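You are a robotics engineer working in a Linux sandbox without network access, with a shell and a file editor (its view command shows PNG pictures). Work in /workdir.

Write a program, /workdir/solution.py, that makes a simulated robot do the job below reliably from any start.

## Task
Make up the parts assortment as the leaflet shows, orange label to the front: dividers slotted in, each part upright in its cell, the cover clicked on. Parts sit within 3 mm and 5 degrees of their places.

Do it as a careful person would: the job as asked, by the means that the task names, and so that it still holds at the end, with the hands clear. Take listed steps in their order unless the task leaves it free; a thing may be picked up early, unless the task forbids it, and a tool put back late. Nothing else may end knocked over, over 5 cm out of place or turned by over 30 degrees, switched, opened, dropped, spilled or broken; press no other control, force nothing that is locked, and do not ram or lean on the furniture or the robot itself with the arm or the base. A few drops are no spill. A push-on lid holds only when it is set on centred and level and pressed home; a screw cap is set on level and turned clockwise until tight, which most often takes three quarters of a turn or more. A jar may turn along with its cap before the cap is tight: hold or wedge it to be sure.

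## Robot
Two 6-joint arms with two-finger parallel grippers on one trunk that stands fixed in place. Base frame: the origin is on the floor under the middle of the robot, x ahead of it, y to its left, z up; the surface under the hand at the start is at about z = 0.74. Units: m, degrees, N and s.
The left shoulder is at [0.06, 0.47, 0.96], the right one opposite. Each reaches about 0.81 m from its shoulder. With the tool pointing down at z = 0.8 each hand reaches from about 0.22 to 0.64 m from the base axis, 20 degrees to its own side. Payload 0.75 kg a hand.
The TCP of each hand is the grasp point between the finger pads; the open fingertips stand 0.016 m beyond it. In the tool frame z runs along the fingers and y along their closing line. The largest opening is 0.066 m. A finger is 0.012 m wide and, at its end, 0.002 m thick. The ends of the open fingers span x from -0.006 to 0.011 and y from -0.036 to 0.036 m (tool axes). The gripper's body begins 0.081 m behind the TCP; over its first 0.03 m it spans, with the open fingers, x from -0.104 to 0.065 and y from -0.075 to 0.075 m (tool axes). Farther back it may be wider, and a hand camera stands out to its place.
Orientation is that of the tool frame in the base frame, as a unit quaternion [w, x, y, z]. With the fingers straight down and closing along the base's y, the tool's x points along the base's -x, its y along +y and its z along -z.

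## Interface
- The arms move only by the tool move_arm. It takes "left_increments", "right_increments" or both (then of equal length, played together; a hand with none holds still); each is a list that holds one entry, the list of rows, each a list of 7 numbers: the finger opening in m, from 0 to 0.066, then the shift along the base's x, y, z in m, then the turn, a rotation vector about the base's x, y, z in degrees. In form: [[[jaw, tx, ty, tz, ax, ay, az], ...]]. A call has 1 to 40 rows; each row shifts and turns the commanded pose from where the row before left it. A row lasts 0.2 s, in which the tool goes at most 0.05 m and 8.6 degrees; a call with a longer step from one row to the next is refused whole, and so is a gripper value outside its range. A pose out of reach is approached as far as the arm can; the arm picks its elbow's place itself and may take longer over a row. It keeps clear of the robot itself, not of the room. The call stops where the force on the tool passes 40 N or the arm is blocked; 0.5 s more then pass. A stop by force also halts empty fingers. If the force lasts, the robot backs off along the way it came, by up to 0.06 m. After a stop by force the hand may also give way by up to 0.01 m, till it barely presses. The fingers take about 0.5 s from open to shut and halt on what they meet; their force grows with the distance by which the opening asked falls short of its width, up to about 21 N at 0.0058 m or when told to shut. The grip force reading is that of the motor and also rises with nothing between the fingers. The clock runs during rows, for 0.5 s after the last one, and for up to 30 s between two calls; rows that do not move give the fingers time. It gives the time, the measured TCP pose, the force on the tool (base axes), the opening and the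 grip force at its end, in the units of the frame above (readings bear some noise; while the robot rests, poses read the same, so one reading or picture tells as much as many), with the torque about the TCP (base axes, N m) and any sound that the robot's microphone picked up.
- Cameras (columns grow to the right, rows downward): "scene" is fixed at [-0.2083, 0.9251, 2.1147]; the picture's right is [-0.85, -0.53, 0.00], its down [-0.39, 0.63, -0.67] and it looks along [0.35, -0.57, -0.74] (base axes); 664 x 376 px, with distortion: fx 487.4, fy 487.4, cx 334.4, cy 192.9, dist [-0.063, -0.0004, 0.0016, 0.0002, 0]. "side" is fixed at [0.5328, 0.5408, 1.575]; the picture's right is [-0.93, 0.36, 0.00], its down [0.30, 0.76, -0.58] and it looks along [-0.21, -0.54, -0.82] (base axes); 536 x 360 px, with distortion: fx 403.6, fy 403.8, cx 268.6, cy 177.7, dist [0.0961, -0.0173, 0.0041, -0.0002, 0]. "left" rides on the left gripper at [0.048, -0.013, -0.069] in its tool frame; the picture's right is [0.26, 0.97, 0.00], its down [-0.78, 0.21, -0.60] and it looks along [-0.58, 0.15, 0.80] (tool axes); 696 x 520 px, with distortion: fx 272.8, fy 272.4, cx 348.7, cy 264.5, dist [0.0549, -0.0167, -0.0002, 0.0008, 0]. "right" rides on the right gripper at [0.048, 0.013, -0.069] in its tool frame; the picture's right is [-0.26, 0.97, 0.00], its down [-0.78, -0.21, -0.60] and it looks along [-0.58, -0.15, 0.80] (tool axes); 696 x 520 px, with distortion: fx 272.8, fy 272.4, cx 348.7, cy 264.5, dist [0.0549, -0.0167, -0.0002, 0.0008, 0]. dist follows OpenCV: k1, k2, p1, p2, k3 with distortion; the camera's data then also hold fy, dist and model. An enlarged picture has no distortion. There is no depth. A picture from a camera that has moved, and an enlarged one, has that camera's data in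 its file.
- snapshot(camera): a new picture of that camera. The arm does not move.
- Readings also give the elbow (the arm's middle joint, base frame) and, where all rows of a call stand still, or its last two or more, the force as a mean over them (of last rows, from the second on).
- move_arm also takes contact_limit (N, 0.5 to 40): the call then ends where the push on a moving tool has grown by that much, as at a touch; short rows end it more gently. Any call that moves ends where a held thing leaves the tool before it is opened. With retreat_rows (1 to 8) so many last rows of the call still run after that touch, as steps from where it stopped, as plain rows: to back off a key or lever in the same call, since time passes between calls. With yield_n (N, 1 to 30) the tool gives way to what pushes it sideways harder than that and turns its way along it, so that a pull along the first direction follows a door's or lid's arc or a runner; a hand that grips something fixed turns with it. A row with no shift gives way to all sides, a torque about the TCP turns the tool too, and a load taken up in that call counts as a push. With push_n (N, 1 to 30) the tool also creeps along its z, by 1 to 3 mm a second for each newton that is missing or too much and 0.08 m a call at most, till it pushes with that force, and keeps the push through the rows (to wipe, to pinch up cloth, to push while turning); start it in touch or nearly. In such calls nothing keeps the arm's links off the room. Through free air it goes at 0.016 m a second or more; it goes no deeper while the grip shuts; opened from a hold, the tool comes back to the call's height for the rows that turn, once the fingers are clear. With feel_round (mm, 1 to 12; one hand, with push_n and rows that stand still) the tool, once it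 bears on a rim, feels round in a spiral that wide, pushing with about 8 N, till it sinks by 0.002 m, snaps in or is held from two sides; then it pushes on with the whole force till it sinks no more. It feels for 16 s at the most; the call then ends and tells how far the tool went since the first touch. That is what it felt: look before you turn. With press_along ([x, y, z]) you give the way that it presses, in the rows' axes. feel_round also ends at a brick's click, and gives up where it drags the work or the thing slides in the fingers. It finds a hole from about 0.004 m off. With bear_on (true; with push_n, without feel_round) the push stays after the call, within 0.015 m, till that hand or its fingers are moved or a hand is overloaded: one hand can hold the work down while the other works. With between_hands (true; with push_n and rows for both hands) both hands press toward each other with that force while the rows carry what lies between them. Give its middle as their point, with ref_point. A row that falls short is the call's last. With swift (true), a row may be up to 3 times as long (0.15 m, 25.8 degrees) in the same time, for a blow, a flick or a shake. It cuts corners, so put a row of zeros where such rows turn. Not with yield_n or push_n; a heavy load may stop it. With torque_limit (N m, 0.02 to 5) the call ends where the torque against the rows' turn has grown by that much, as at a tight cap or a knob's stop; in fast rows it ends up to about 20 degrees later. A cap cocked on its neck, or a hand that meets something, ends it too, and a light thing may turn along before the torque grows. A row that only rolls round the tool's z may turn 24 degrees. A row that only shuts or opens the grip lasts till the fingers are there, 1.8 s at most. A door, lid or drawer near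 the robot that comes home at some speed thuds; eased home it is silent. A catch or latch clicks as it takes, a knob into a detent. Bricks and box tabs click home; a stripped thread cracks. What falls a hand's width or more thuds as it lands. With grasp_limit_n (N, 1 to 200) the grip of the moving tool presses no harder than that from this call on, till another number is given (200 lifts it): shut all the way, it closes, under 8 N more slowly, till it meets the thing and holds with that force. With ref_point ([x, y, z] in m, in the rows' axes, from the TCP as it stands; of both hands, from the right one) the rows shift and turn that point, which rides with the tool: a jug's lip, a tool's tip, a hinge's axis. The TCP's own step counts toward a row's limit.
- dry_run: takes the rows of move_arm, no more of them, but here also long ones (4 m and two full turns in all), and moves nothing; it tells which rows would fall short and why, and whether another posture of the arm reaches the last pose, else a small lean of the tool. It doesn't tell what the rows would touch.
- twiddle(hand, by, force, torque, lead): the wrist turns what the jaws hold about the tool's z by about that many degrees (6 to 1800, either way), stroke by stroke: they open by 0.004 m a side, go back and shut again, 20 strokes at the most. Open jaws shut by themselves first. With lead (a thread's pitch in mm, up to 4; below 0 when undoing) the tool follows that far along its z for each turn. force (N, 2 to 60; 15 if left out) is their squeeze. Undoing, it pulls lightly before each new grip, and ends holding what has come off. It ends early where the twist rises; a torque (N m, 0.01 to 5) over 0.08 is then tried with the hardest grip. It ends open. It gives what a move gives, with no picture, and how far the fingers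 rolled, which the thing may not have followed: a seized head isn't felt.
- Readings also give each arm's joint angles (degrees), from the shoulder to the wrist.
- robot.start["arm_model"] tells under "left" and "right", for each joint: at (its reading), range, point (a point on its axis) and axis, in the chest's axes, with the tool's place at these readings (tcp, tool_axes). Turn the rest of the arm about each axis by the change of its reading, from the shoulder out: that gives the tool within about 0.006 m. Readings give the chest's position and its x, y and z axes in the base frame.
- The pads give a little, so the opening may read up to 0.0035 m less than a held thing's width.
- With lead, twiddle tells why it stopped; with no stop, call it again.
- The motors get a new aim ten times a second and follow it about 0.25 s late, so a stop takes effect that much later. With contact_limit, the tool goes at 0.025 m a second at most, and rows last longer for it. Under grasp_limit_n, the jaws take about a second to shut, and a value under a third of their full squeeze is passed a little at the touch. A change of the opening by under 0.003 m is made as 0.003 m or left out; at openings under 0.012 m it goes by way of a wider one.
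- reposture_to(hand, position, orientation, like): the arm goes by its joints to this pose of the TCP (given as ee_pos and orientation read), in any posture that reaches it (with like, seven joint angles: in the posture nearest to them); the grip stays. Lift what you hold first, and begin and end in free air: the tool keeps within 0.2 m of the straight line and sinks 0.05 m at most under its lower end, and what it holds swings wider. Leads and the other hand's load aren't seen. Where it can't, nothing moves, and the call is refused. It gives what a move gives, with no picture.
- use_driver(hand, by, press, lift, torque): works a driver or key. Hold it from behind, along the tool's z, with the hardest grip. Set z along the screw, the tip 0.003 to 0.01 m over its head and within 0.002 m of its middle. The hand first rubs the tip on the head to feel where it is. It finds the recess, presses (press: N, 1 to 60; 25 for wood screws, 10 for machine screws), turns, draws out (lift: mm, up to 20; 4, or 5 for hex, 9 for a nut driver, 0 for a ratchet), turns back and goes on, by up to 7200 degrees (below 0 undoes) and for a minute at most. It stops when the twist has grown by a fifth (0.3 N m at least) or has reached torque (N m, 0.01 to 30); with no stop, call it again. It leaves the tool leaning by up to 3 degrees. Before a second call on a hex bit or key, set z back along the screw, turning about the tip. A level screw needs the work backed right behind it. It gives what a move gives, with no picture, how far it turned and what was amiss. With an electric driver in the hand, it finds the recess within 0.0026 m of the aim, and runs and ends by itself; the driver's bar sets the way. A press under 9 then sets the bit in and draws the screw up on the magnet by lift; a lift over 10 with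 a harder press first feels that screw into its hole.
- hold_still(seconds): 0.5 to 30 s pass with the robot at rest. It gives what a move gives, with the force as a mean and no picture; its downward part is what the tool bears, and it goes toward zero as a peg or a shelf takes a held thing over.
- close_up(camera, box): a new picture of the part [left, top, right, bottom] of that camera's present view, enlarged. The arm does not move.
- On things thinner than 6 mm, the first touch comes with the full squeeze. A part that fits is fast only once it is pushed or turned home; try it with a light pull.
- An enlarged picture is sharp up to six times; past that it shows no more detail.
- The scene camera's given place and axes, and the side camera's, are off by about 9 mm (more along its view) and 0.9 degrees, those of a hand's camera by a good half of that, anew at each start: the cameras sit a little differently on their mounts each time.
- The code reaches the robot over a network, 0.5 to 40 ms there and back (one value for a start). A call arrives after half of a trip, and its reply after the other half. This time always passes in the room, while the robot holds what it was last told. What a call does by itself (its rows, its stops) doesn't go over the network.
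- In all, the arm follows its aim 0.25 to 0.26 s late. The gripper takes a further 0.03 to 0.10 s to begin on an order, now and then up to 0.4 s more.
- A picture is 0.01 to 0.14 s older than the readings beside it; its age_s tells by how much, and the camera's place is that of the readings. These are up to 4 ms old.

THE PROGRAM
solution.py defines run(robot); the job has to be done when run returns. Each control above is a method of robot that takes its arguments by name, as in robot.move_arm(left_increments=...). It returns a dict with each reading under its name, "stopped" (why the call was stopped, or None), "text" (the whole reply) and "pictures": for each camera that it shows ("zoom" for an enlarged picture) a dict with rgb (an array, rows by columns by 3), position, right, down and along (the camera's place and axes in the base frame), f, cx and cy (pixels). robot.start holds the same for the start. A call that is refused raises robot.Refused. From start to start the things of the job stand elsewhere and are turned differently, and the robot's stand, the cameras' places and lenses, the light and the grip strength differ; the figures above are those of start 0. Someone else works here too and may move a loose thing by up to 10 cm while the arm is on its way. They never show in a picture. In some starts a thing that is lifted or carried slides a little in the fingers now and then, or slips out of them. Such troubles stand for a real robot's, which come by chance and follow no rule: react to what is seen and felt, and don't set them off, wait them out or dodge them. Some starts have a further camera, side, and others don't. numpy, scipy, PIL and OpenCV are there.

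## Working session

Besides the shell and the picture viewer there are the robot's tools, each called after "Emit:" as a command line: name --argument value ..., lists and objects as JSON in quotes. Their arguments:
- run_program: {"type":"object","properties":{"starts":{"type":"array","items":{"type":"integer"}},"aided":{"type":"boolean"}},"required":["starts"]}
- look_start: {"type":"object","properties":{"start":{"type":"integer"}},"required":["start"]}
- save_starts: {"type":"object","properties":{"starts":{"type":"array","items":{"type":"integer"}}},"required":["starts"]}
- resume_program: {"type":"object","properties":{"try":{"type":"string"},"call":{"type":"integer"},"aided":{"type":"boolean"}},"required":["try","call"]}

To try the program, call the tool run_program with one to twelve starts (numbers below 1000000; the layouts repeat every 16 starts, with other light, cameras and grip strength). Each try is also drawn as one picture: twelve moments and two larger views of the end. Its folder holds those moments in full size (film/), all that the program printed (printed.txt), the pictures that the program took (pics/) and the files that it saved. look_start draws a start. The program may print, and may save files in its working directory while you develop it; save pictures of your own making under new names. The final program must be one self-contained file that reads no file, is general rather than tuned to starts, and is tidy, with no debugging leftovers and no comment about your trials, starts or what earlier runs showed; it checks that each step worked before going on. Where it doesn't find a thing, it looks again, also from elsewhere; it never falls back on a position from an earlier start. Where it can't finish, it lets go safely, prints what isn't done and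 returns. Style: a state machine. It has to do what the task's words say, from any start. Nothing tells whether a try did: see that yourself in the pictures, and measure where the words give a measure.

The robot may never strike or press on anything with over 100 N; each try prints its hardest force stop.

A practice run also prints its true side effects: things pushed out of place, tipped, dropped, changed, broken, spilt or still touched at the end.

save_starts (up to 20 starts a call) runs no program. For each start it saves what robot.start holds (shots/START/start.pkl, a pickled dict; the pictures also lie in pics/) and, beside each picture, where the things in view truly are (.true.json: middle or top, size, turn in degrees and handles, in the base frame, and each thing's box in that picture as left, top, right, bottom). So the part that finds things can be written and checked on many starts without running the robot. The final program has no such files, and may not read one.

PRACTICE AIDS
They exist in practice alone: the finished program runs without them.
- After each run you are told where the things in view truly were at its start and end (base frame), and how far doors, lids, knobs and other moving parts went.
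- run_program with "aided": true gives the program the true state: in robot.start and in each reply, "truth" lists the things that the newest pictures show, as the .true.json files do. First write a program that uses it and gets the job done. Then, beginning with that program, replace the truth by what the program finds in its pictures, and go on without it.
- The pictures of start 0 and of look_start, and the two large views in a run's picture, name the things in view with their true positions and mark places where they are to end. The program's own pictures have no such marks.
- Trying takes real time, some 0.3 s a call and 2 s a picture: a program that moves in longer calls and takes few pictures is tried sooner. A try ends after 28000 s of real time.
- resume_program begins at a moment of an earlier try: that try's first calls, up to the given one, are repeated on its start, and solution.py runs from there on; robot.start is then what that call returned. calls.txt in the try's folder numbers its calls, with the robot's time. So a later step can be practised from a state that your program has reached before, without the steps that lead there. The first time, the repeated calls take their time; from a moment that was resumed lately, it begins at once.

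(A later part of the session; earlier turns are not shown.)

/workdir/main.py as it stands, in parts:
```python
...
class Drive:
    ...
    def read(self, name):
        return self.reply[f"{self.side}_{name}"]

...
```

```bash
cd /workdir; cat src/80_job.py
```

```text
# ------------------------------------------------------------------------------------------------ job

MOST_OFF, MOST_TURNED = 0.003, 5  # how far a part may be from its place


class Job:
    """The state machine. Each state is a method that returns the next one, or None at the end."""

    def __init__(self, robot):
        self.hands = [Hand(robot, side) for side in ("left", "right")]
        self.bench = Bench(self.hands)
        self.eyes, self.case = Eyes(self.bench), self.bench.case
        self.calibration = Calibration(self.hands)
        self.plan, self.path, self.trouble = None, None, None
        self.oriented, self.inspected, self.rounds = False, False, 0
        self.dismissed = []  # the parts that were looked for in vain, and where

    def run(self):
        state = self.find_case
        for _ in range(400):
            try:
                state = state()
            except self.hands[0].robot.Refused as refusal:
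                state = self.fail(f"the robot refused a call: {refusal}") if state != self.give_up else None
            if state is None:
                return
        self.fail("it took too many steps")()

    def fail(self, trouble):
        self.trouble = trouble
        return self.give_up

    # moving about

    def go(self, hand, goal, opening=OPEN):
        """Takes a hand to a pose, with the other hand at home. Returns why it was stopped, or None."""
        other = self.other(hand)
        home = lookout(other, HOME)
        away = np.linalg.norm(other.tool[:3, 3] - home[:3, 3]) > 0.03
        return away and self.travel(other, home) or self.travel(hand, goal, opening)

    def travel(self, hand, goal, opening=OPEN):
        """Moves a hand over all that is in the way."""
        hand.jaw = 0.0 if hand.load else min(opening, OPEN)
        start, points = hand.tool, gripper_shape(OPEN).points
        points = np.r_[points, apply(hand.hold, hand.load.shape.points)] if hand.load else points
        hang = -min((points @ T[2, :3]).min() for T in (start, goal))
        top = self.bench.height_between(start, goal, 0.07 + (hand.load.shape.radius if hand.load else 0.02), hand.load)
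        unknown = not all(thing.found for thing in self.bench.things)
        return hand.travel(goal, max(top, TABLE_Z + 0.075 * unknown) + hang + 0.014)

    def other(self, hand):
        return self.hands[hand is self.hands[0]]

    @staticmethod
    def hover(tool, points, over):
        """The pose above `tool` at which these points, given in its frame, are clear of the height `over`."""
        return lifted(tool, max(over + 0.014 - apply(tool, points)[:, 2].min(), 0.01))

    # getting to know the table

    def find_case(self):
        for spot, hand in itertools.product(LOOKOUTS, self.hands[::-1]):
            self.go(hand, lookout(hand, spot))
            view = hand.picture()
            for _, hint in suggestions(view, CASE, [standing(0, 0, yaw) for yaw in range(0, 180, 15)], WORK_AREA, most=2):
                tries = [Calibration(self.hands) for _ in range(2)]
                for calibration, yaw in zip(tries, (0, 90)):
                    calibration.new_place(hint @ standing(0, 0, yaw, 0))
                sightings = [calibration.measure(hand, [view], 0) for calibration in tries]
                best = np.argmax([sighting["score"] for sighting in sightings])
                if sightings[best]["score"] > 0.72:
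                    self.calibration = tries[best]
                    self.calibration.sightings.append(sightings[best])
                    self.calibration.solve()
                    return self.calibrate
        return self.fail("the case was not found")

    def calibrate(self):
        """Each hand looks at its own fingers, and at the case from several sides."""
        calibration = self.calibration
        for hand in self.hands[::-1]:
            seen, fingers = 0, False
            for away, aside in SIDES:
                fingers = fingers or calibration.add(hand, [hand.finger_picture()], None, 0.85)
                middle = apply(calibration.places[0], CASE.middle)
                vantage = self.eyes.vantage(hand, middle, away, hand.bearing(middle) + aside)
                if seen < 6 and vantage is not None and not self.go(hand, vantage):
                    seen += calibration.add(hand, [hand.picture()], 0, 0.6)
            if seen < 3 or not fingers:
                return self.fail(f"the {hand.side} camera could not be calibrated")
        calibration.revise()
        self.bench.relocate(self.case, calibration.places[0])
        return self.survey

    def survey(self):
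        for hand in self.hands:
            self.go(hand, lookout(hand, LOOKOUTS[0]))
            view = hand.picture()
            self.eyes.note_table_edge(view)
            self.eyes.scan(hand, view, self.missing())
        return self.search

    def missing(self):
        return [thing for thing in self.bench.things if not thing.found and not (thing.base and not thing.base.found)]

    def search(self):
        """Looks for what is missing: round its last place, from all lookouts, and then again as a faint or fallen thing."""
        for thing, T in [(thing, thing.T) for thing in self.missing()]:
            self.look_near(thing)
            thing.faint = distance(T, thing.T) < 0.008 if thing.found else thing.faint
        for spots in (LOOKOUTS[1:3], LOOKOUTS[3:] + LOOKOUTS[:1]):
            for hand, spot in itertools.product(self.hands, spots):
                if any(thing.kind != "divider" for thing in self.missing()):
                    self.go(hand, lookout(hand, spot))
                    self.look_round(hand)
        if not self.missing():
            return self.choose
        if all(thing.faint for thing in self.missing()):
            return self.fail("these were not found: " + ", ".join(thing.name for thing in self.missing()))
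        for thing in self.missing():
            thing.faint, thing.upset = True, thing.upset or thing.kind == "part"
        return self.search

    def look_near(self, thing):
        """Looks for a thing round its last place, if it has had one."""
        target = np.r_[thing.middle[:2], min(thing.middle[2], TABLE_Z + 0.06)]
        vantage = self.eyes.best_vantage(target, 0.22 if thing.faint else 0.27) if thing.T[0, 3] > 0 and not thing.found else None
        if vantage is None:
            return
        hand = vantage[0]
        self.go(*vantage)
        if (thing.base or thing.faint) and not self.eyes.look_at(hand, thing):
            thing.upset |= thing.kind == "part" and self.case.found
        if thing.upset and thing.kind == "cover":
            self.eyes.find_dropped_cover(hand)
        if self.missing():
            self.look_round(hand)

    def look_round(self, hand):
        """Looks for all that is missing from where the hand is, and from close by where a fallen part may be."""
        view, fallen = hand.picture(), [thing for thing in self.missing() if thing.kind == "part" and thing.upset]
        self.eyes.scan(hand, view, [thing for thing in self.missing() if thing not in fallen and thing.kind != "divider"])
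        for thing, point in [(thing, point) for thing in fallen for point in self.eyes.strays(view, thing)]:
            dismissed = sum(other is thing and np.linalg.norm(point - seen) < 0.02 for other, seen in self.dismissed)
            vantage = None if thing.found or dismissed > 1 else self.eyes.best_vantage(point, 0.19 + 0.04 * dismissed)
            if vantage and not self.go(*vantage):
                self.eyes.identify(vantage[0], thing, point)
                self.dismissed += [(thing, point)] * (not thing.found)

    def read_label(self):
        """Tells the case's front from its back."""
        sides = sorted(self.case.T @ self.case.turns, key=lambda T: -T[0, 1])
        for aside, side, hand in itertools.product((0, 30, -30, 55, -55), sides, self.hands[::-1]):
            vantage = self.eyes.vantage(hand, apply(side, LABEL.middle), 0.24, yaw_of(side) + 90 + aside, least_pitch=15)
            if vantage is not None and not self.go(hand, vantage) and self.eyes.measure(hand, self.case):
                side = min(self.case.T @ self.case.turns, key=lambda T: abs(wrap(yaw_of(T) - yaw_of(side))))
                shows = self.eyes.label_shows(hand, side)
                if shows is not None:
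                    self.case.T, self.oriented = side if shows else side @ self.case.turns[1], True
                    return self.choose
        return self.fail("the label was not found")

    # deciding

    def choose(self):
        """Picks what to do next: first whatever has gone wrong, then the case's place, then the leaflet's next step."""
        bench, todo = self.bench, self.bench.todo
        if self.missing():
            return self.search
        if not self.oriented:
            return self.read_label
        for thing in todo:
            if thing.tries > 9:
                return self.fail(f"the {thing.name} could not be brought to its place")
        for hand in self.hands:
            if hand.load and (hand.load is not todo[0] or hand.load.upset and hand.load.kind == "part"):
                self.plan = bench.plan_down(hand)
                return self.carry if self.plan else self.fail(f"the {hand.load.name} can't be set down")
        for thing in bench.astray():
            self.plan = bench.plan_aside(thing) or bench.plan_aside(thing, lying=True)
            return self.pick if self.plan else self.doubt(thing)
        if todo[0] is bench.cover and not self.inspected and not any(hand.load for hand in self.hands):
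            return self.inspect
        if todo[0].kind == "part" and bench.in_cell(todo[0]):
            return self.check_part
        return self.plan_case() or self.plan_step()

    def plan_case(self):
        """The state that brings the case nearer to where it is best filled, or None if it stands well."""
        bench, todo = self.bench, self.bench.todo
        askew = abs(wrap(yaw_of(self.case.T) - FRONT)) > 7
        if not askew and bench.strain(self.case.T, todo).max() < (3.5 if todo == bench.steps else 5):
            return None
        path, in_way = bench.route(todo)
        if not path or not askew and distance(path[-1], self.case.T) < 0.012:
            return None
        if in_way:
            self.plan = bench.plan_aside(in_way[0], path, path[-1] @ in_way[0].seat)
            return self.pick if self.plan else self.doubt(in_way[0])
        self.plan, self.path = bench.stroke(path)
        return self.drag if self.plan else self.fail("the case can't be gripped")

    def plan_step(self):
        """The state that takes the next thing to its place, by way of a handier spot if need be."""
        bench, thing = self.bench, self.bench.todo[0]
        holder = next((hand for hand in self.hands if hand.load is thing), None)
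        goal = self.case.T @ thing.seat
        if holder:
            self.plan = bench.plan_held(holder, goal) or bench.plan_down(holder)
            return self.carry if self.plan else self.fail(f"the {thing.name} can't be brought to its place")
        self.plan = bench.plan(thing, goal)
        if thing.kind != "divider" and (not self.plan or self.plan.cost > 5 + 3 * thing.tries):
            aside = bench.plan_aside(thing, then=goal)
            self.plan = aside if aside and (not self.plan or aside.cost + 1.5 < self.plan.cost) else self.plan
        return self.pick if self.plan else self.doubt(thing)

    def doubt(self, thing):
        """Has a thing that seems out of reach looked for anew."""
        thing.tries, thing.found = thing.tries + 3, False
        return self.search

    # handling

    def approach(self):
        """Brings the open hand over the planned thing. Returns whether that is seen where the plan has it."""
        _, hand, thing, grip, width, _ = self.plan
        planned, opening = thing.T, max(self.bench.opening(thing.T @ grip, thing, width), width + 0.009)
        if self.go(hand, self.hover(planned @ grip, gripper_shape(OPEN).points, self.bench.top(thing) + 0.004), opening):
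            return False
        return self.eyes.look_at(hand, thing) and distance(thing.T, planned) < 0.012

    def grasp(self):
        """Sinks round the planned thing and closes the fingers. Returns whether they hold it."""
        _, hand, thing, grip, width, _ = self.plan
        tool = thing.T @ grip
        stopped = hand.line(lifted(tool, hand.tool[2, 3] - tool[2, 3] - 0.008), tool)
        if not stopped and (thing.base is self.case or self.eyes.measure(hand, thing, slide=0.0015, spin=1, just_seen=True)):
            hand.settle(thing.T @ grip, near(0.0015, 0.0015), tries=4)
            if distance(hand.tool, thing.T @ grip) < 0.006:
                hand.set_jaw(0, rows=3)
                if max(width - 0.012, 0.0008) < hand.width < width + 0.004:
                    return True
        self.let_go(hand, width + 0.012)
        return False

    def take_up(self):
        """Notes that the planned thing is in the fingers, which have centred it."""
        _, hand, thing, grip, width, _ = self.plan
        hand.load, hand.hold, hand.span, thing.base = thing, inverse(hand.tool) @ thing.T, min(width, hand.width + 0.004), None
        hand.hold[1, 3] -= apply(hand.hold, apply(grip, PAD))[1]

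    def let_go(self, hand, opening, pressing=True):
        """Opens the fingers and rises clear of the thing."""
        if pressing:
            hand.relax()
        hand.set_jaw(opening, rows=3)
        if hand.width < hand.jaw - 0.002:  # fingers that are spread in a cell would lift the case
            hand.set_jaw(hand.width - 0.003, rows=3)
        hand.load = None
        hand.line(lifted(hand.tool, 0.045))

    def drag(self):
        """Slides the case along the planned path, holding it by a wall."""
        hand, case = self.plan.hand, self.case
        case.tries += 1
        if case.tries > 12:
            return self.fail("the case would not go to its place")
        if not (self.approach() and self.grasp()):
            return self.choose
        hold = inverse(case.T) @ hand.tool
        height = case.T[2, 3] - TABLE_Z + 0.002
        hand.line(*(lifted(T @ hold, height) for T in self.path[1:]), step=0.012)
        reached = hand.tool @ inverse(hold)
        self.bench.relocate(case, standing(*reached[:2, 3], yaw_of(reached)))
        self.let_go(hand, 0.014)
        vantage = self.eyes.vantage(hand, case.middle, 0.22)
        if vantage is not None:
            self.go(hand, vantage)
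        self.eyes.look_at(hand, case, slide=0.008, spin=5)
        return self.choose

    def pick(self):
        hand, goal = self.plan.hand, self.plan.goal
        self.plan.thing.tries += 1
        if not (self.approach() and self.grasp()):
            return self.choose
        self.take_up()
        stopped = not hand.settle(lifted(hand.tool, 0.035), near(0.01, 0.004), tries=3)
        if not self.holds(hand):
            return self.lost
        self.plan = self.bench.plan_held(hand, goal)
        return self.carry if self.plan and not stopped else self.choose

    def holds(self, hand):
        """Whether the thing is still in the fingers; notes how it lies there."""
        if hand.width > 0.0008 and hand.load.kind != "divider":
            self.eyes.measure_load(hand)
        return hand.width > 0.0008

    def lost(self):
        """The thing is no longer in the fingers."""
        hand, thing = self.plan.hand, self.plan.thing
        self.let_go(hand, OPEN)
        thing.found, thing.upset, thing.placing, self.dismissed = False, True, None, []
        return self.search

    def carry(self):
        _, hand, thing, _, _, goal = self.plan
        self.bring(hand, goal)
        if not self.holds(hand):
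            return self.lost
        if distance(goal, self.case.T @ thing.seat) < 0.02:
            planned = self.case.T
            if not self.eyes.look_at(hand, self.case) or distance(self.case.T, planned) > 0.012:
                thing.tries += 1
                return self.choose
            self.plan = self.plan._replace(goal=self.bench.seat(thing, goal))
            return self.lower if thing.kind == "part" else self.insert
        self.set_down(hand, goal)
        if thing.upset:
            thing.found = False
        else:
            self.eyes.look_at(hand, thing)
        return self.choose

    def bring(self, hand, goal):
        """Carries the thing in a hand to just above a pose."""
        thing = hand.load
        over = self.bench.height_between(goal, goal, thing.shape.radius, thing)
        self.go(hand, self.hover(goal @ inverse(hand.hold), apply(hand.hold, thing.shape.points), over))

    def set_down(self, hand, goal):
        """Lowers the thing in a hand to a pose on the table and leaves it there."""
        thing, tool = hand.load, goal @ inverse(hand.hold)
        hand.line(lifted(tool, 0.006))
        hand.line(lifted(tool, -0.002), free=False)
        self.let_go(hand, self.bench.opening(tool, thing, hand.span))
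        thing.T, thing.upset = goal, thing.upset or tilt_of(goal) > 3

    def take_aim(self):
        """Measures the case and the thing in the hand from close by. Returns the tool pose that seats it, or None."""
        _, hand, thing, _, _, goal = self.plan
        if not self.eyes.measure(hand, self.case, slide=0.002, spin=1, just_seen=True):
            return None
        if thing.kind == "part":
            self.eyes.measure_load(hand)
        elif not self.eyes.measure_load(hand, self.eyes.side_view(self.other(hand))):
            return None
        self.plan = self.plan._replace(goal=self.bench.seat(thing, goal))
        return self.plan.goal @ inverse(hand.hold)

    def lower(self):
        """Sets a part down in the middle of its cell."""
        _, hand, thing, _, _, goal = self.plan
        planned = goal @ inverse(hand.hold)
        hand.settle(lifted(planned, hand.tool[2, 3] - planned[2, 3] - 0.004), near(0.002, 0.01), tries=3)
        tool = None if hand.line(lifted(planned, 0.004)) else self.take_aim()
        if tool is None or distance(tool, planned) > 0.006:
            return self.withdraw
        hand.trim(lifted(self.plan.goal, 0.0018), 0.0008)
        return self.release

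    def insert(self):
        """Lowers a divider into its slots, or the cover over the case's wall, while the other hand watches."""
        _, hand, thing, _, _, goal = self.plan
        helper, depth = self.other(hand), RIM - thing.seat[2, 3]
        watch = self.eyes.vantage(helper, self.case.middle, 0.41, -55 * np.sign(helper.chain.shoulder[1]), above=-22)
        if watch is not None:
            self.travel(helper, watch)
        tool, offset, hand.snapped = goal @ inverse(hand.hold), 0.0005 * hand.inward, False
        for across in (0, 0, 0.0008, -0.0008, 0.0004, -0.0004):
            hand.line(lifted(tool, depth + 0.008))
            tool = self.take_aim()
            if tool is None:
                break
            aim = shifted(tool, offset + across * goal[:3, 1])
            hand.settle(lifted(aim, depth + 0.0035), near(0.0012, 0.003, lever=0.08), tries=8)
            hand.wiggle(lifted(aim, depth - 0.008), 0.45, rows=14)
            tool = self.take_aim()
            if tool is None:
                break
            if self.stands_over(thing) < depth - 0.003 and self.push_home(hand, tool):
                return self.release
            downhill = (thing.T[:3, 2] - self.case.T[:3, 2]) * (1, 1, 0)
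            offset += 0.0007 * unit(downhill) * (np.linalg.norm(downhill) > 0.025) * (1 if thing.kind == "divider" else -1)
        return self.withdraw

    def push_home(self, hand, tool):
        """Pushes a divider down to the floor, or the cover until it is heard to snap. Returns whether it got there."""
        if hand.load.kind == "divider":
            hand.line(lifted(tool, -0.004), free=False)
            return hand.tool[2, 3] < tool[2, 3] + 0.002
        for depth in np.arange(0.014, 0.045, 0.005):
            if hand.snapped or hand.line(shifted(tool, depth * (0.28 * hand.inward - UP)), step=0.004, free=False):
                break
        return hand.snapped

    def stands_over(self, thing):
        """How far the highest end of a thing is above its planned place."""
        return np.max(apply(thing.T, thing.shape.points)[:, 2] - apply(self.plan.goal, thing.shape.points)[:, 2])

    def withdraw(self):
        hand = self.plan.hand
        self.plan.thing.tries += 1
        hand.line(lifted(hand.tool, 0.05))
        return self.choose if self.holds(hand) else self.lost

    def release(self):
        _, hand, thing, _, _, goal = self.plan
        thing.placing, is_part = self.plan._replace(grip=inverse(hand.hold), width=hand.span), thing.kind == "part"
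        self.let_go(hand, self.bench.opening(hand.tool, thing, hand.span) if is_part else hand.span + 0.012, pressing=not is_part)
        thing.T, thing.base = goal, self.case
        thing.upset = thing.faint = self.case.faint = self.inspected = False
        return self.choose if is_part else self.check_fit

    # checking

    def check_fit(self):
        """Sees whether a divider or the cover is home."""
        hand, thing = self.plan.hand, self.plan.thing
        if self.eyes.look_at(hand, thing, slide=0.0015, spin=1.5, just_seen=True):
            seat = self.bench.seat(thing, thing.T)
            _, across, up = apply(inverse(seat), thing.T[:3, 3])
            thing.seated = abs(across) < (0.002 if thing.kind == "divider" else 0.004) and up < 0.003 and tilt_of(inverse(seat) @ thing.T) < 3
            thing.T = seat if thing.seated else thing.T
        return self.finish if thing.kind == "cover" else self.choose

    def check_part(self):
        """Measures the next part in its cell from above. While it is easily shifted, it may use only a share of the tolerance."""
        thing = self.bench.todo[0]
        vantage = self.eyes.best_vantage(thing.middle, 0.165 + 0.01 * max(thing.tries - 1, 0))
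        if not vantage:
            return self.fail(f"the {thing.name} can't be seen in its cell")
        self.go(*vantage)
        if not self.eyes.look_at(vantage[0], thing, slide=0.0015, spin=1.5):
            thing.tries += 1
            return self.search
        seat = self.bench.seat(thing, thing.T)
        off, turned = np.linalg.norm(thing.T[:2, 3] - seat[:2, 3]), abs(wrap(yaw_of(seat) - yaw_of(thing.T))) * bool(thing.period)
        self.plan = self.bench.plan_shift(thing)
        share = min(0.53 + 0.13 * bool(self.rounds) + 0.08 * max(thing.shifts - 2, 0), 1) if self.plan else 1
        thing.seated = off < share * MOST_OFF and turned < share * MOST_TURNED
        if thing.seated:
            return self.choose
        return self.adjust if self.plan and thing.shifts < 10 else self.fail(f"the {thing.name} can't be centred in its cell")

    def adjust(self):
        """Shifts a part that stands off the middle of its cell by as much as the check found."""
        _, hand, thing, _, _, goal = self.plan
        correction = inverse(thing.T) @ goal
        thing.shifts += 1
        if not (self.approach() and self.grasp()):
            return self.choose
        self.plan = self.plan._replace(goal=thing.T @ correction)
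        self.take_up()
        hand.line(lifted(hand.tool, 0.004))
        hand.trim(lifted(self.plan.goal, 0.0018), 0.0007)
        return self.release

    def inspect(self):
        """Has all parts checked once more before the cover closes them in."""
        for thing in self.bench.steps:
            thing.seated &= thing.kind != "part"
        self.inspected, self.rounds = True, self.rounds + 1
        return self.choose

    # ending

    def finish(self):
        self.go(self.hands[0], lookout(self.hands[0], HOME))
        print("The assortment is made up." if self.bench.cover.seated else "The cover snapped on, but it is not seen in its place.")

    def give_up(self):
        """Sets down what the hands hold, and tells what is left undone."""
        for hand in [hand for hand in self.hands if hand.load]:
            plan = self.bench.plan_down(hand)
            if plan:
                self.bring(hand, plan.goal)
                self.set_down(hand, plan.goal)
            else:
                thing = hand.load
                below = self.bench.height_between(thing.T, thing.T, 0, thing)
                hand.line(lifted(hand.tool, min(below - apply(thing.T, thing.shape.points)[:, 2].min(), 0)), step=0.005, free=False)
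                self.let_go(hand, OPEN)
        self.go(self.hands[0], lookout(self.hands[0], HOME))
        print(f"Stopped because {self.trouble}.")
        print("Not done:", ", ".join(thing.name for thing in self.bench.todo))


def run(robot):
    Job(robot).run()
```

```bash
cd /workdir; sed -n 100,135p runs/042_start77/log.txt | cut -c1-200; echo ....; sed -n 445,490p runs/042_start77/log.txt | cut -c1-200
```

```text
   line 135 None miss [-0.91 -0.9  -3.6  -0.23  0.11 -0.2 ] F [-2.1, -2.9, 4.4] w 0.0019
   fit 136 measure case e0.79 c0.59 v0.26 n192 OK (344.7 -29.6 0.6 y-90.3 t0.1) d [ 0.34 -0.57  0.61 -0.03  0.05  0.09]
   fit 137 side_view case e0.78 c0.64 v0.85 n517 OK (345.5 -26.3 0.7 y-90.3 t0.5) d [ 0.79  3.29  0.1  -0.06 -0.52  0.06]
   fit 138 load white divider e0.59 c0.83 v0.92 n378 OK (371.3 -27.3 20.5 y-89.8 t3.9) d [ 0.43 -0.01  0.55  3.63 -0.2   0.45]
   fit 138 load white divider e0.59 c0.83 v0.92 n378 OK (371.3 -27.3 20.5 y-89.7 t4.0) d [ 0.42 -0.01  0.56  3.69 -0.21  0.47]
   over 21.4 miss [ 1.04  2.51 15.92  3.93 -0.31  0.56]
   fit 140 measure case e0.80 c0.65 v0.28 n216 OK (344.3 -29.3 0.3 y-90.6 t0.1) d [-0.47  0.35  0.31  0.03  0.08 -0.29]
   fit 141 side_view case e0.79 c0.64 v0.87 n530 OK (345.1 -26.6 0.7 y-90.5 t0.5) d [ 0.88  2.67  0.42 -0.11 -0.53  0.13]
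   fit 142 load white divider e0.58 c0.85 v0.93 n356 OK (367.2 -30.9 31.2 y-90.5 t0.1) d [-0.04  0.46 -0.41  0.58 -0.22 -0.3 ]
   fit 142 load white divider e0.58 c0.85 v0.93 n356 OK (367.2 -30.9 31.2 y-90.5 t0.1) d [-0.04  0.48 -0.42  0.58 -0.22 -0.3 ]
   settle 143 True [1.7 1.7 -3.4|-0.2] [-0.4 -0.6 -3.0|-0.1]
   line 144 None miss [-2.51 -1.05 -3.31 -0.5   0.23  0.04] F [-0.1, 0.1, 3.3] w 0.0019
   fit 145 measure case e0.82 c0.61 v0.25 n178 OK (344.3 -29.5 0.6 y-90.5 t0.2) d [-0.   -0.21  0.65  0.01  0.17  0.1 ]
   fit 146 side_view case e0.79 c0.64 v0.85 n512 OK (345.3 -26.7 0.7 y-90.4 t0.5) d [ 1.06  2.83  0.02 -0.1  -0.64  0.08]
   fit 147 load white divider e0.57 c0.83 v0.93 n365 OK (371.5 -26.8 20.1 y-90.2 t4.4) d [-0.01  1.15  0.51  3.82 -0.21  0.42]
   fit 147 load white divider e0.57 c0.83 v0.93 n364 OK (371.5 -26.8 20.1 y-90.2 t4.4) d [-0.01  1.15  0.5   3.87 -0.21  0.43]
   over 21.6 miss [ 1.74  2.9  15.52  4.35 -0.52  0.26]
 withdraw 147 t253
 carry 148 t254
   fit 151 measure case e0.81 c0.70 v0.30 n222 OK (343.9 -30.7 0.4 y-90.8 t0.0) d [-0.38 -1.19  0.44  0.01  0.01 -0.29]
 insert 151 t259
   fit 154 measure case e0.83 c0.69 v0.28 n208 OK (343.8 -30.7 0.3 y-90.8 t0.1) d [-0.11  0.02  0.27 -0.01  0.06 -0.03]
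   fit 155 side_view case e0.77 c0.65 v0.87 n531 OK (345.4 -27.6 0.6 y-90.7 t0.5) d [ 1.58  3.04  0.37 -0.08 -0.54  0.15]
   fit 156 load white divider e0.61 c0.85 v0.93 n348 OK (369.5 -30.3 32.2 y-91.2 t0.4) d [-0.23 -0.16 -0.67  0.15 -0.01 -0.4 ]
   fit 156 load white divider e0.60 c0.85 v0.93 n348 OK (369.5 -30.3 32.2 y-91.2 t0.5) d [-0.23 -0.16 -0.68  0.15 -0.01 -0.4 ]
   settle 159 True [-0.4 -1.0 -4.5|0.3] [-0.8 -1.8 -1.2|-0.1] [-1.1 -1.6 -1.2|0.2] [-0.1 0.2 1.3|0.1]
   line 160 None miss [ 1.9   3.18  3.22  0.66 -0.43  0.11] F [-6.8, -7.7, 1.9] w 0.0019
   fit 161 measure case e0.82 c0.65 v0.26 n169 OK (341.3 -33.5 0.4 y-90.9 t0.2) d [-2.47 -2.89  0.42 -0.    0.19 -0.05]
   fit 162 side_view case e0.78 c0.62 v0.84 n534 OK (342.7 -30.5 0.6 y-90.8 t0.6) d [ 1.39  3.06  0.23 -0.07 -0.73  0.06]
   fit 163 load white divider e0.52 c0.81 v0.91 n367 OK (367.2 -34.9 13.1 y-90.8 t0.9) d [ 0.34  0.05  0.   -0.01  0.11  0.09]
   fit 163 load white divider e0.52 c0.81 v0.91 n368 OK (367.2 -34.9 13.1 y-90.8 t0.9) d [ 0.34  0.05 -0.   -0.01  0.11  0.09]
   over 9.7 miss [ 0.41 -0.93  8.72 -0.67  0.41  0.04]
   line 164 None miss [-0.73 -0.23 -4.42 -0.05 -0.01  0.16] F [3.6, 3.2, 11.2] w 0.0019
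 release 164 t278
   relax 165 moved [-0.28  0.08  0.06]
   jaw 166 15.0 -> 14.8 moved [ 0.19 -0.19  0.12]
....
   trim 518 True [-3.2 -0.8 -1.1] [1.9 0.2 1.0] [-0.8 -0.1 0.7]
 release 518 t793
   jaw 519 45.0 -> 45.2 moved [ 0.73 -0.98  0.07]
   fit 522 measure case e0.82 c0.52 v0.51 n469 OK (340.4 -30.9 -0.7 y-91.3 t0.0) d [ 0.09 -0.4  -0.68  0.02 -0.   -0.03]
   fit 523 measure cream rheostat e0.69 c0.83 v1.00 n229 OK (289.7 -30.4 3.6 y-31.3 t0.2) d [ 0.29 -0.58  0.3   0.03 -0.18 -0.  ]
  CHECK cream rheostat True [ 0.3 -0.6  0.3  0.  -0.2 -0. ]
PICK 523 t802 black knob left pitch 28 cost 3.4 (616.4 125.4 -0.2 y1.4 t0.1) -> (288.2 -84.8 3.3 y-61.3 t0.0)
   fit 525 measure black knob e0.69 c0.67 v1.00 n331 OK (614.4 123.0 2.5 y1.4 t0.1) d [-2.07 -2.37  2.54 -0.1   0.02 -0.01]
   fit 527 measure black knob e0.70 c0.67 v1.00 n313 OK (614.1 123.7 2.5 y1.3 t0.1) d [-0.24  0.75  2.52 -0.14  0.02 -0.06]
   settle 528 True [0.1 4.0 -1.7|-0.1] [-0.1 0.3 1.0|0.1]
   jaw 529 0.0 -> 30.3 moved [-1.24 -0.22 -0.52]
   settle 530 True [0.0 0.0 35.0|0.0] [0.3 -0.0 2.1|-0.1]
   fit 531 load black knob e0.63 c0.62 v1.00 n313 OK (613.7 122.2 35.6 y1.9 t0.4) d [ 0.37 -0.71  0.16 -0.23  0.06  0.47]
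   fit 531 load black knob e0.63 c0.62 v1.00 n318 OK (613.6 122.2 35.6 y2.3 t0.4) d [ 0.36 -0.71  0.17 -0.25  0.07  0.86]
 carry 531 t816
   fit 533 load black knob e0.60 c0.65 v1.00 n321 OK (286.9 -83.9 63.0 y28.4 t0.6) d [-0.51  0.57 -0.19  0.25  0.15 -0.06]
   fit 533 load black knob e0.60 c0.65 v1.00 n322 OK (286.8 -83.9 63.0 y28.4 t0.6) d [-0.53  0.57 -0.17  0.26  0.13 -0.1 ]
   fit 534 measure case e0.70 c0.26 v0.47 n255 OK (339.4 -30.4 -0.3 y-91.5 t0.7) d [-1.06  0.51 -0.28 -0.37 -0.62 -0.21]
 lower 534 t823
   settle 534 True [-0.5 0.3 -4.0|0.1]
   !! 535 None [] OOR [0.9 0.  3.3]
   line 535 out of reach miss [ -0.14   2.4  -10.28  -0.03  -0.41   0.12] F [0.9, 0.0, 3.3] w 0.0303
 withdraw 535 t825
   fit 537 load black knob e0.60 c0.65 v1.00 n316 OK (284.9 -90.3 71.8 y28.5 t1.4) d [ 0.18 -0.53  0.18 -0.14 -0.11  0.22]
   fit 537 load black knob e0.60 c0.65 v1.00 n317 OK (284.9 -90.3 71.8 y28.7 t1.4) d [ 0.18 -0.53  0.18 -0.16 -0.12  0.39]
 carry 537 t828
   fit 539 load black knob e0.62 c0.64 v1.00 n315 OK (287.5 -87.8 67.0 y28.7 t1.4) d [-0.17  0.03 -0.14 -0.03  0.08  0.26]
   fit 539 load black knob e0.62 c0.64 v1.00 n318 OK (287.5 -87.8 67.0 y28.9 t1.4) d [-0.18  0.02 -0.14 -0.06  0.09  0.48]
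   fit 540 measure case e0.69 c0.27 v0.44 n250 OK (339.0 -30.7 0.0 y-91.4 t0.9) d [-0.34 -0.27  0.03 -0.51 -0.7   0.06]
 lower 540 t834
   settle 541 True [-0.9 3.1 -4.0|-0.1] [-1.0 0.8 -0.0|0.5]
   fit 543 measure case e0.61 c0.17 v0.44 n230 BAD (339.3 -29.5 -0.5 y-91.3 t0.6) d [ 0.3   1.15 -0.47 -0.04 -0.61  0.15]
   fit 544 load black knob e0.58 c0.58 v0.99 n294 OK (287.8 -83.2 15.0 y28.7 t1.5) d [ 0.32  0.36  0.36  0.15 -0.31 -0.05]
   fit 544 load black knob e0.58 c0.58 v0.99 n293 OK (287.8 -83.2 15.0 y28.5 t1.6) d [ 0.36  0.36  0.36  0.18 -0.39 -0.21]
   !! 546 None [] OOR [-2.8 13.6  2.2]
   line 546 out of reach miss [-0.56 -2.06 -1.36 -0.16 -0.12 -0.2 ] F [-2.8, 13.6, 2.2] w 0.0303
   trim 546 False [-0.7 -0.2 -10.2] [-0.7 -2.5 -2.8] [-0.5 -2.2 -1.4]
 release 546 t843
   jaw 547 38.0 -> 38.2 moved [ 0.19 -1.23  0.48]
   fit 550 measure case e0.83 c0.51 v0.33 n480 OK (339.4 -30.6 -0.7 y-91.4 t0.1) d [ 0.05 -1.04 -0.73 -0.13  0.02 -0.12]
   fit 551 measure black knob e0.69 c0.84 v1.00 n331 OK (286.7 -82.9 3.1 y28.6 t0.3) d [-0.39  1.39 -0.32  0.08 -0.29  0.01]
  CHECK black knob True [-0.4  1.4 -0.3  0.1 -0.3  0. ]
 inspect 551 t851
   fit 553 measure case e0.84 c0.44 v0.14 n521 OK (339.8 -31.3 -0.1 y-91.3 t0.0) d [ 0.38 -0.69 -0.08  0.03  0.03  0.12]
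   fit 554 measure yellow transformer e0.79 c0.59 v1.00 n286 OK (390.2 -88.8 2.5 y89.0 t0.3) d [ 1.14 -0.19 -0.53  0.57 -0.19  0.07]
  CHECK yellow transformer True [ 0.6 -1.4 -1.3  0.1 -0.3  0.3]
```

```bash
cd /workdir; sed -n 338,385p runs/042_start79/log.txt | cut -c1-200
```

```text
   trim 418 True [-1.4 0.5 -3.8] [0.4 2.2 -0.2] [0.6 -1.6 -0.2] [-1.6 -0.2 0.0] [-1.4 -0.1 0.0] [0.4 0.9 0.1] [-0.0 -1.1 -0.1] [-1.0 1.0 -0.0] [0.6 -1.6 -0.0] [-0.1 -0.0 -0.0]
 release 418 t655
   jaw 419 49.0 -> 49.1 moved [-0.1 -0.1 -0. ]
   fit 422 measure case e0.77 c0.59 v0.55 n394 OK (335.0 -16.7 0.5 y-90.8 t0.4) d [ 0.11  0.22  0.52  0.32  0.23 -0.03]
   fit 423 measure gold heat sink e0.87 c0.68 v1.00 n1015 OK (284.4 38.5 4.6 y89.5 t0.4) d [-0.42 -0.53 -0.38  0.11 -0.16  0.29]
  CHECK gold heat sink True [-0.4 -0.5 -0.4  0.1 -0.2  0.3]
PICK 423 t663 cream rheostat right pitch 28 cost 4.3 (523.5 2.2 0.8 y0.6 t0.3) -> (284.0 -16.0 4.7 y89.2 t0.4)
   fit 426 measure cream rheostat e0.83 c0.91 v1.00 n208 OK (522.2 1.4 0.7 y0.6 t0.2) d [-1.26 -0.8   0.66  0.04 -0.21  0.02]
   fit 428 measure cream rheostat e0.83 c0.87 v1.00 n214 OK (522.1 1.2 0.5 y0.5 t0.2) d [-0.13 -0.26  0.48 -0.17  0.11 -0.11]
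   settle 432 False [1.1 3.0 3.8|-0.2] [1.2 1.3 2.0|-0.0] [-2.1 -0.1 0.3|-0.0] [0.9 0.7 1.8|-0.2] [-0.3 1.5 -1.7|0.2]
   jaw 433 0.0 -> 36.9 moved [-0.06  0.45  0.15]
   !! 434 stopped in row 5 (right hand): the held thing left the tool; the commanded pose is now the measured one []  [ 4.6  3.8 -0.4]
   line 434 stopped in row 5 (right hand): the held thing left the tool; the commanded pose is now the measured one miss [ 0.11 -0.05  4.64  0.39 -0.32 -0.01] F [4.6, 3.8, -0.4] w 0.0
   settle 434 False [0.0 0.0 35.0|0.0]
 lost 434 t681
   relax 435 moved [2.57 3.19 8.09]
   jaw 436 66.0 -> 66.0 moved [0.09 0.   0.79]
 search 437 t683
   LYING 441 cream rheostat [520.   0. 768.] e0.85 c0.90 v1.00 (522.6 2.6 1.6 y-1.1 t0.1) 2s
PICK 441 t691 cream rheostat right pitch 28 cost 4.3 (522.6 2.6 1.6 y-1.1 t0.1) -> (284.0 -16.0 4.7 y89.2 t0.4)
   fit 443 measure cream rheostat e0.00 c0.07 v1.00 n229 BAD (522.6 2.4 -0.0 y-1.1 t0.0) d [-0.02 -0.2  -0.01  0.   -0.   -0.  ]
 search 443 t696
   fit 445 measure cream rheostat e0.00 c0.06 v1.00 n186 BAD (522.6 2.9 0.0 y-1.1 t0.0) d [-0.02  0.3   0.02 -0.   -0.    0.  ]
   LYING 448 cream rheostat [588.  -4. 768.] e0.86 c0.89 v1.00 (597.9 1.6 0.9 y-2.6 t0.1) 2s
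PICK 448 t711 cream rheostat left pitch 42 cost 7.3 (597.9 1.6 0.9 y-2.6 t0.1) -> (460.0 340.0 0.0 y120.0 t0.0)
   fit 451 measure cream rheostat e0.83 c0.81 v1.00 n231 OK (597.6 -1.3 1.5 y-2.6 t0.2) d [-0.3  -2.96  1.46  0.17  0.16 -0.02]
   fit 453 measure cream rheostat e0.58 c0.66 v1.00 n152 OK (598.3 -1.8 1.1 y-2.6 t0.2) d [ 0.7  -0.52  1.08  0.19 -0.04  0.  ]
   settle 457 True [1.7 -2.6 5.2|0.2] [1.5 0.4 3.1|0.2] [1.5 -1.2 3.7|0.1] [1.1 0.3 1.8|-0.3] [-0.6 0.8 -0.7|0.3]
   jaw 458 0.0 -> 36.9 moved [-0.83  0.25  0.19]
   settle 460 True [0.0 0.0 35.0|0.0] [1.9 -1.3 7.1|0.1] [-0.1 -1.3 3.4|-0.1]
   fit 461 load cream rheostat e0.61 c0.81 v1.00 n173 OK (597.4 0.8 33.0 y-2.5 t1.1) d [-0.51  1.35  0.38  0.41  0.02 -0.03]
   fit 461 load cream rheostat e0.61 c0.81 v1.00 n173 OK (597.4 0.8 33.1 y-2.5 t1.0) d [-0.55  1.38  0.42  0.38  0.03 -0.06]
 carry 461 t731
   fit 463 load cream rheostat e0.58 c0.68 v1.00 n185 OK (471.4 333.4 23.1 y120.7 t3.6) d [ 0.89 -0.55  0.17  1.95 -0.49  0.43]
   fit 463 load cream rheostat e0.58 c0.68 v1.00 n181 OK (471.4 333.6 23.2 y120.6 t4.2) d [ 0.92 -0.35  0.23  2.9  -0.6   0.4 ]
   line 465 None miss [-2.06  4.05 -5.33  0.13  0.85  0.4 ] F [1.5, -4.7, 8.9] w 0.0369
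   relax 466 moved [ 1.09 -0.49  0.1 ]
   jaw 467 59.0 -> 58.8 moved [-0.1   0.4   0.39]
   fit 469 measure cream rheostat e0.77 c0.90 v0.88 n223 OK (463.8 335.0 2.9 y119.9 t0.4) d [ 3.82 -4.97  2.93  0.39 -0.14 -0.07]
PICK 469 t743 cream rheostat left pitch 0 cost 2.2 (463.8 335.0 2.9 y119.9 t0.4) -> (284.0 -16.0 4.7 y89.2 t0.4)
   fit 471 measure cream rheostat e0.86 c0.84 v1.00 n208 OK (464.0 334.5 3.3 y119.9 t0.4) d [ 0.14 -0.51  3.3   0.07 -0.34  0.01]
   fit 473 measure cream rheostat e0.74 c0.75 v1.00 n222 OK (464.4 334.7 2.8 y119.9 t0.3) d [ 0.39  0.15  2.8   0.1  -0.23 -0.02]
   settle 473 True [-0.7 1.0 -0.9|0.1]
   jaw 474 0.0 -> 36.9 moved [ 0.21  0.01 -0.09]
   settle 475 True [0.0 0.0 35.0|0.0] [1.9 -0.7 0.4|0.1]
   fit 476 load cream rheostat e0.79 c0.60 v1.00 n223 OK (462.2 334.9 36.8 y119.7 t0.6) d [ 0.09  0.23 -0.57  0.11  0.39 -0.13]
   fit 476 load cream rheostat e0.79 c0.60 v1.00 n214 OK (462.2 335.0 36.7 y113.9 t0.8) d [ 0.16  0.3  -0.72  0.14  0.58 -5.91]
 carry 476 t753
```

```bash
cd /workdir; awk 'length>120{c++} END{print c}' main.py; for f in src/*.py; do awk -v f=$(basename $f | cut -c1-2) 'length>120{print f":"NR":"length}' $f; done | tr '\n' ' '
cat > unused.py <<'E'
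import ast,re,collections
src=open('main.py').read(); t=ast.parse(src)
names=collections.Counter()
for n in ast.walk(t):
    if isinstance(n,ast.Name) and isinstance(n.ctx,ast.Load): names[n.id]+=1
    if isinstance(n,ast.Attribute) and isinstance(n.ctx,ast.Load): names[n.attr]+=1
for n in ast.walk(t):
    if isinstance(n,(ast.FunctionDef,ast.ClassDef)) and not names[n.name] and not n.name.startswith('__'): print('unused def',n.name)
    if isinstance(n,ast.Attribute) and isinstance(n.ctx,ast.Store) and not names[n.attr]: print('unused attr',n.attr,n.lineno)
    if isinstance(n,ast.alias) and not names[(n.asname or n.name)]: print('unused import',n.name)
for n in t.body:
    if isinstance(n,ast.Assign):
        for m in ast.walk(n):
            if isinstance(m,ast.Name) and isinstance(m.ctx,ast.Store) and not names[m.id]: print('unused const',m.id)
for f in ast.walk(t):
    if isinstance(f,ast.FunctionDef):
        loads={m.id for m in ast.walk(f) if isinstance(m,ast.Name) and isinstance(m.ctx,ast.Load)}
        for m in ast.walk(f):
            if isinstance(m,ast.Name) and isinstance(m.ctx,ast.Store) and m.id not in loads and m.id!='_': print('unused local',f.name,m.id)
        for a in f.args.args:
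            if a.arg not in loads and a.arg not in('self','_'): print('unused arg',f.name,a.arg)
E
python3 unused.py; python3 -c "import black" ; python3 -c "import pycodestyle"
```

```text
59
10:231:123 20:20:127 20:61:123 20:103:126 20:137:139 20:143:134 20:169:123 30:35:129 35:8:127 35:60:121 35:81:125 40:96:129 50:16:122 50:97:134 50:109:124 50:167:126 50:231:127 60:48:131 60:66:129 60:88:157 60:98:136 60:137:121 60:139:137 60:155:135 60:180:139 60:194:127 60:198:141 60:199:132 60:201:147 60:203:130 60:222:134 60:223:126 70:9:124 70:37:137 70:48:121 70:49:136 70:53:123 70:127:131 70:141:123 70:143:135 70:157:134 70:178:126 70:198:147 80:68:122 80:110:124 80:130:130 80:145:122 80:157:121 80:231:121 80:240:125 80:252:127 80:388:123 80:414:130 80:427:142 80:432:130 80:442:130 80:448:126 80:474:132 80:486:132 unused def on_plane
unused local lower thingTraceback (most recent call last):
  File "<string>", line 1, in <module>
    import black
ModuleNotFoundError: No module named 'black'
Traceback (most recent call last):
  File "<string>", line 1, in <module>
    import pycodestyle
ModuleNotFoundError: No module named 'pycodestyle'
```

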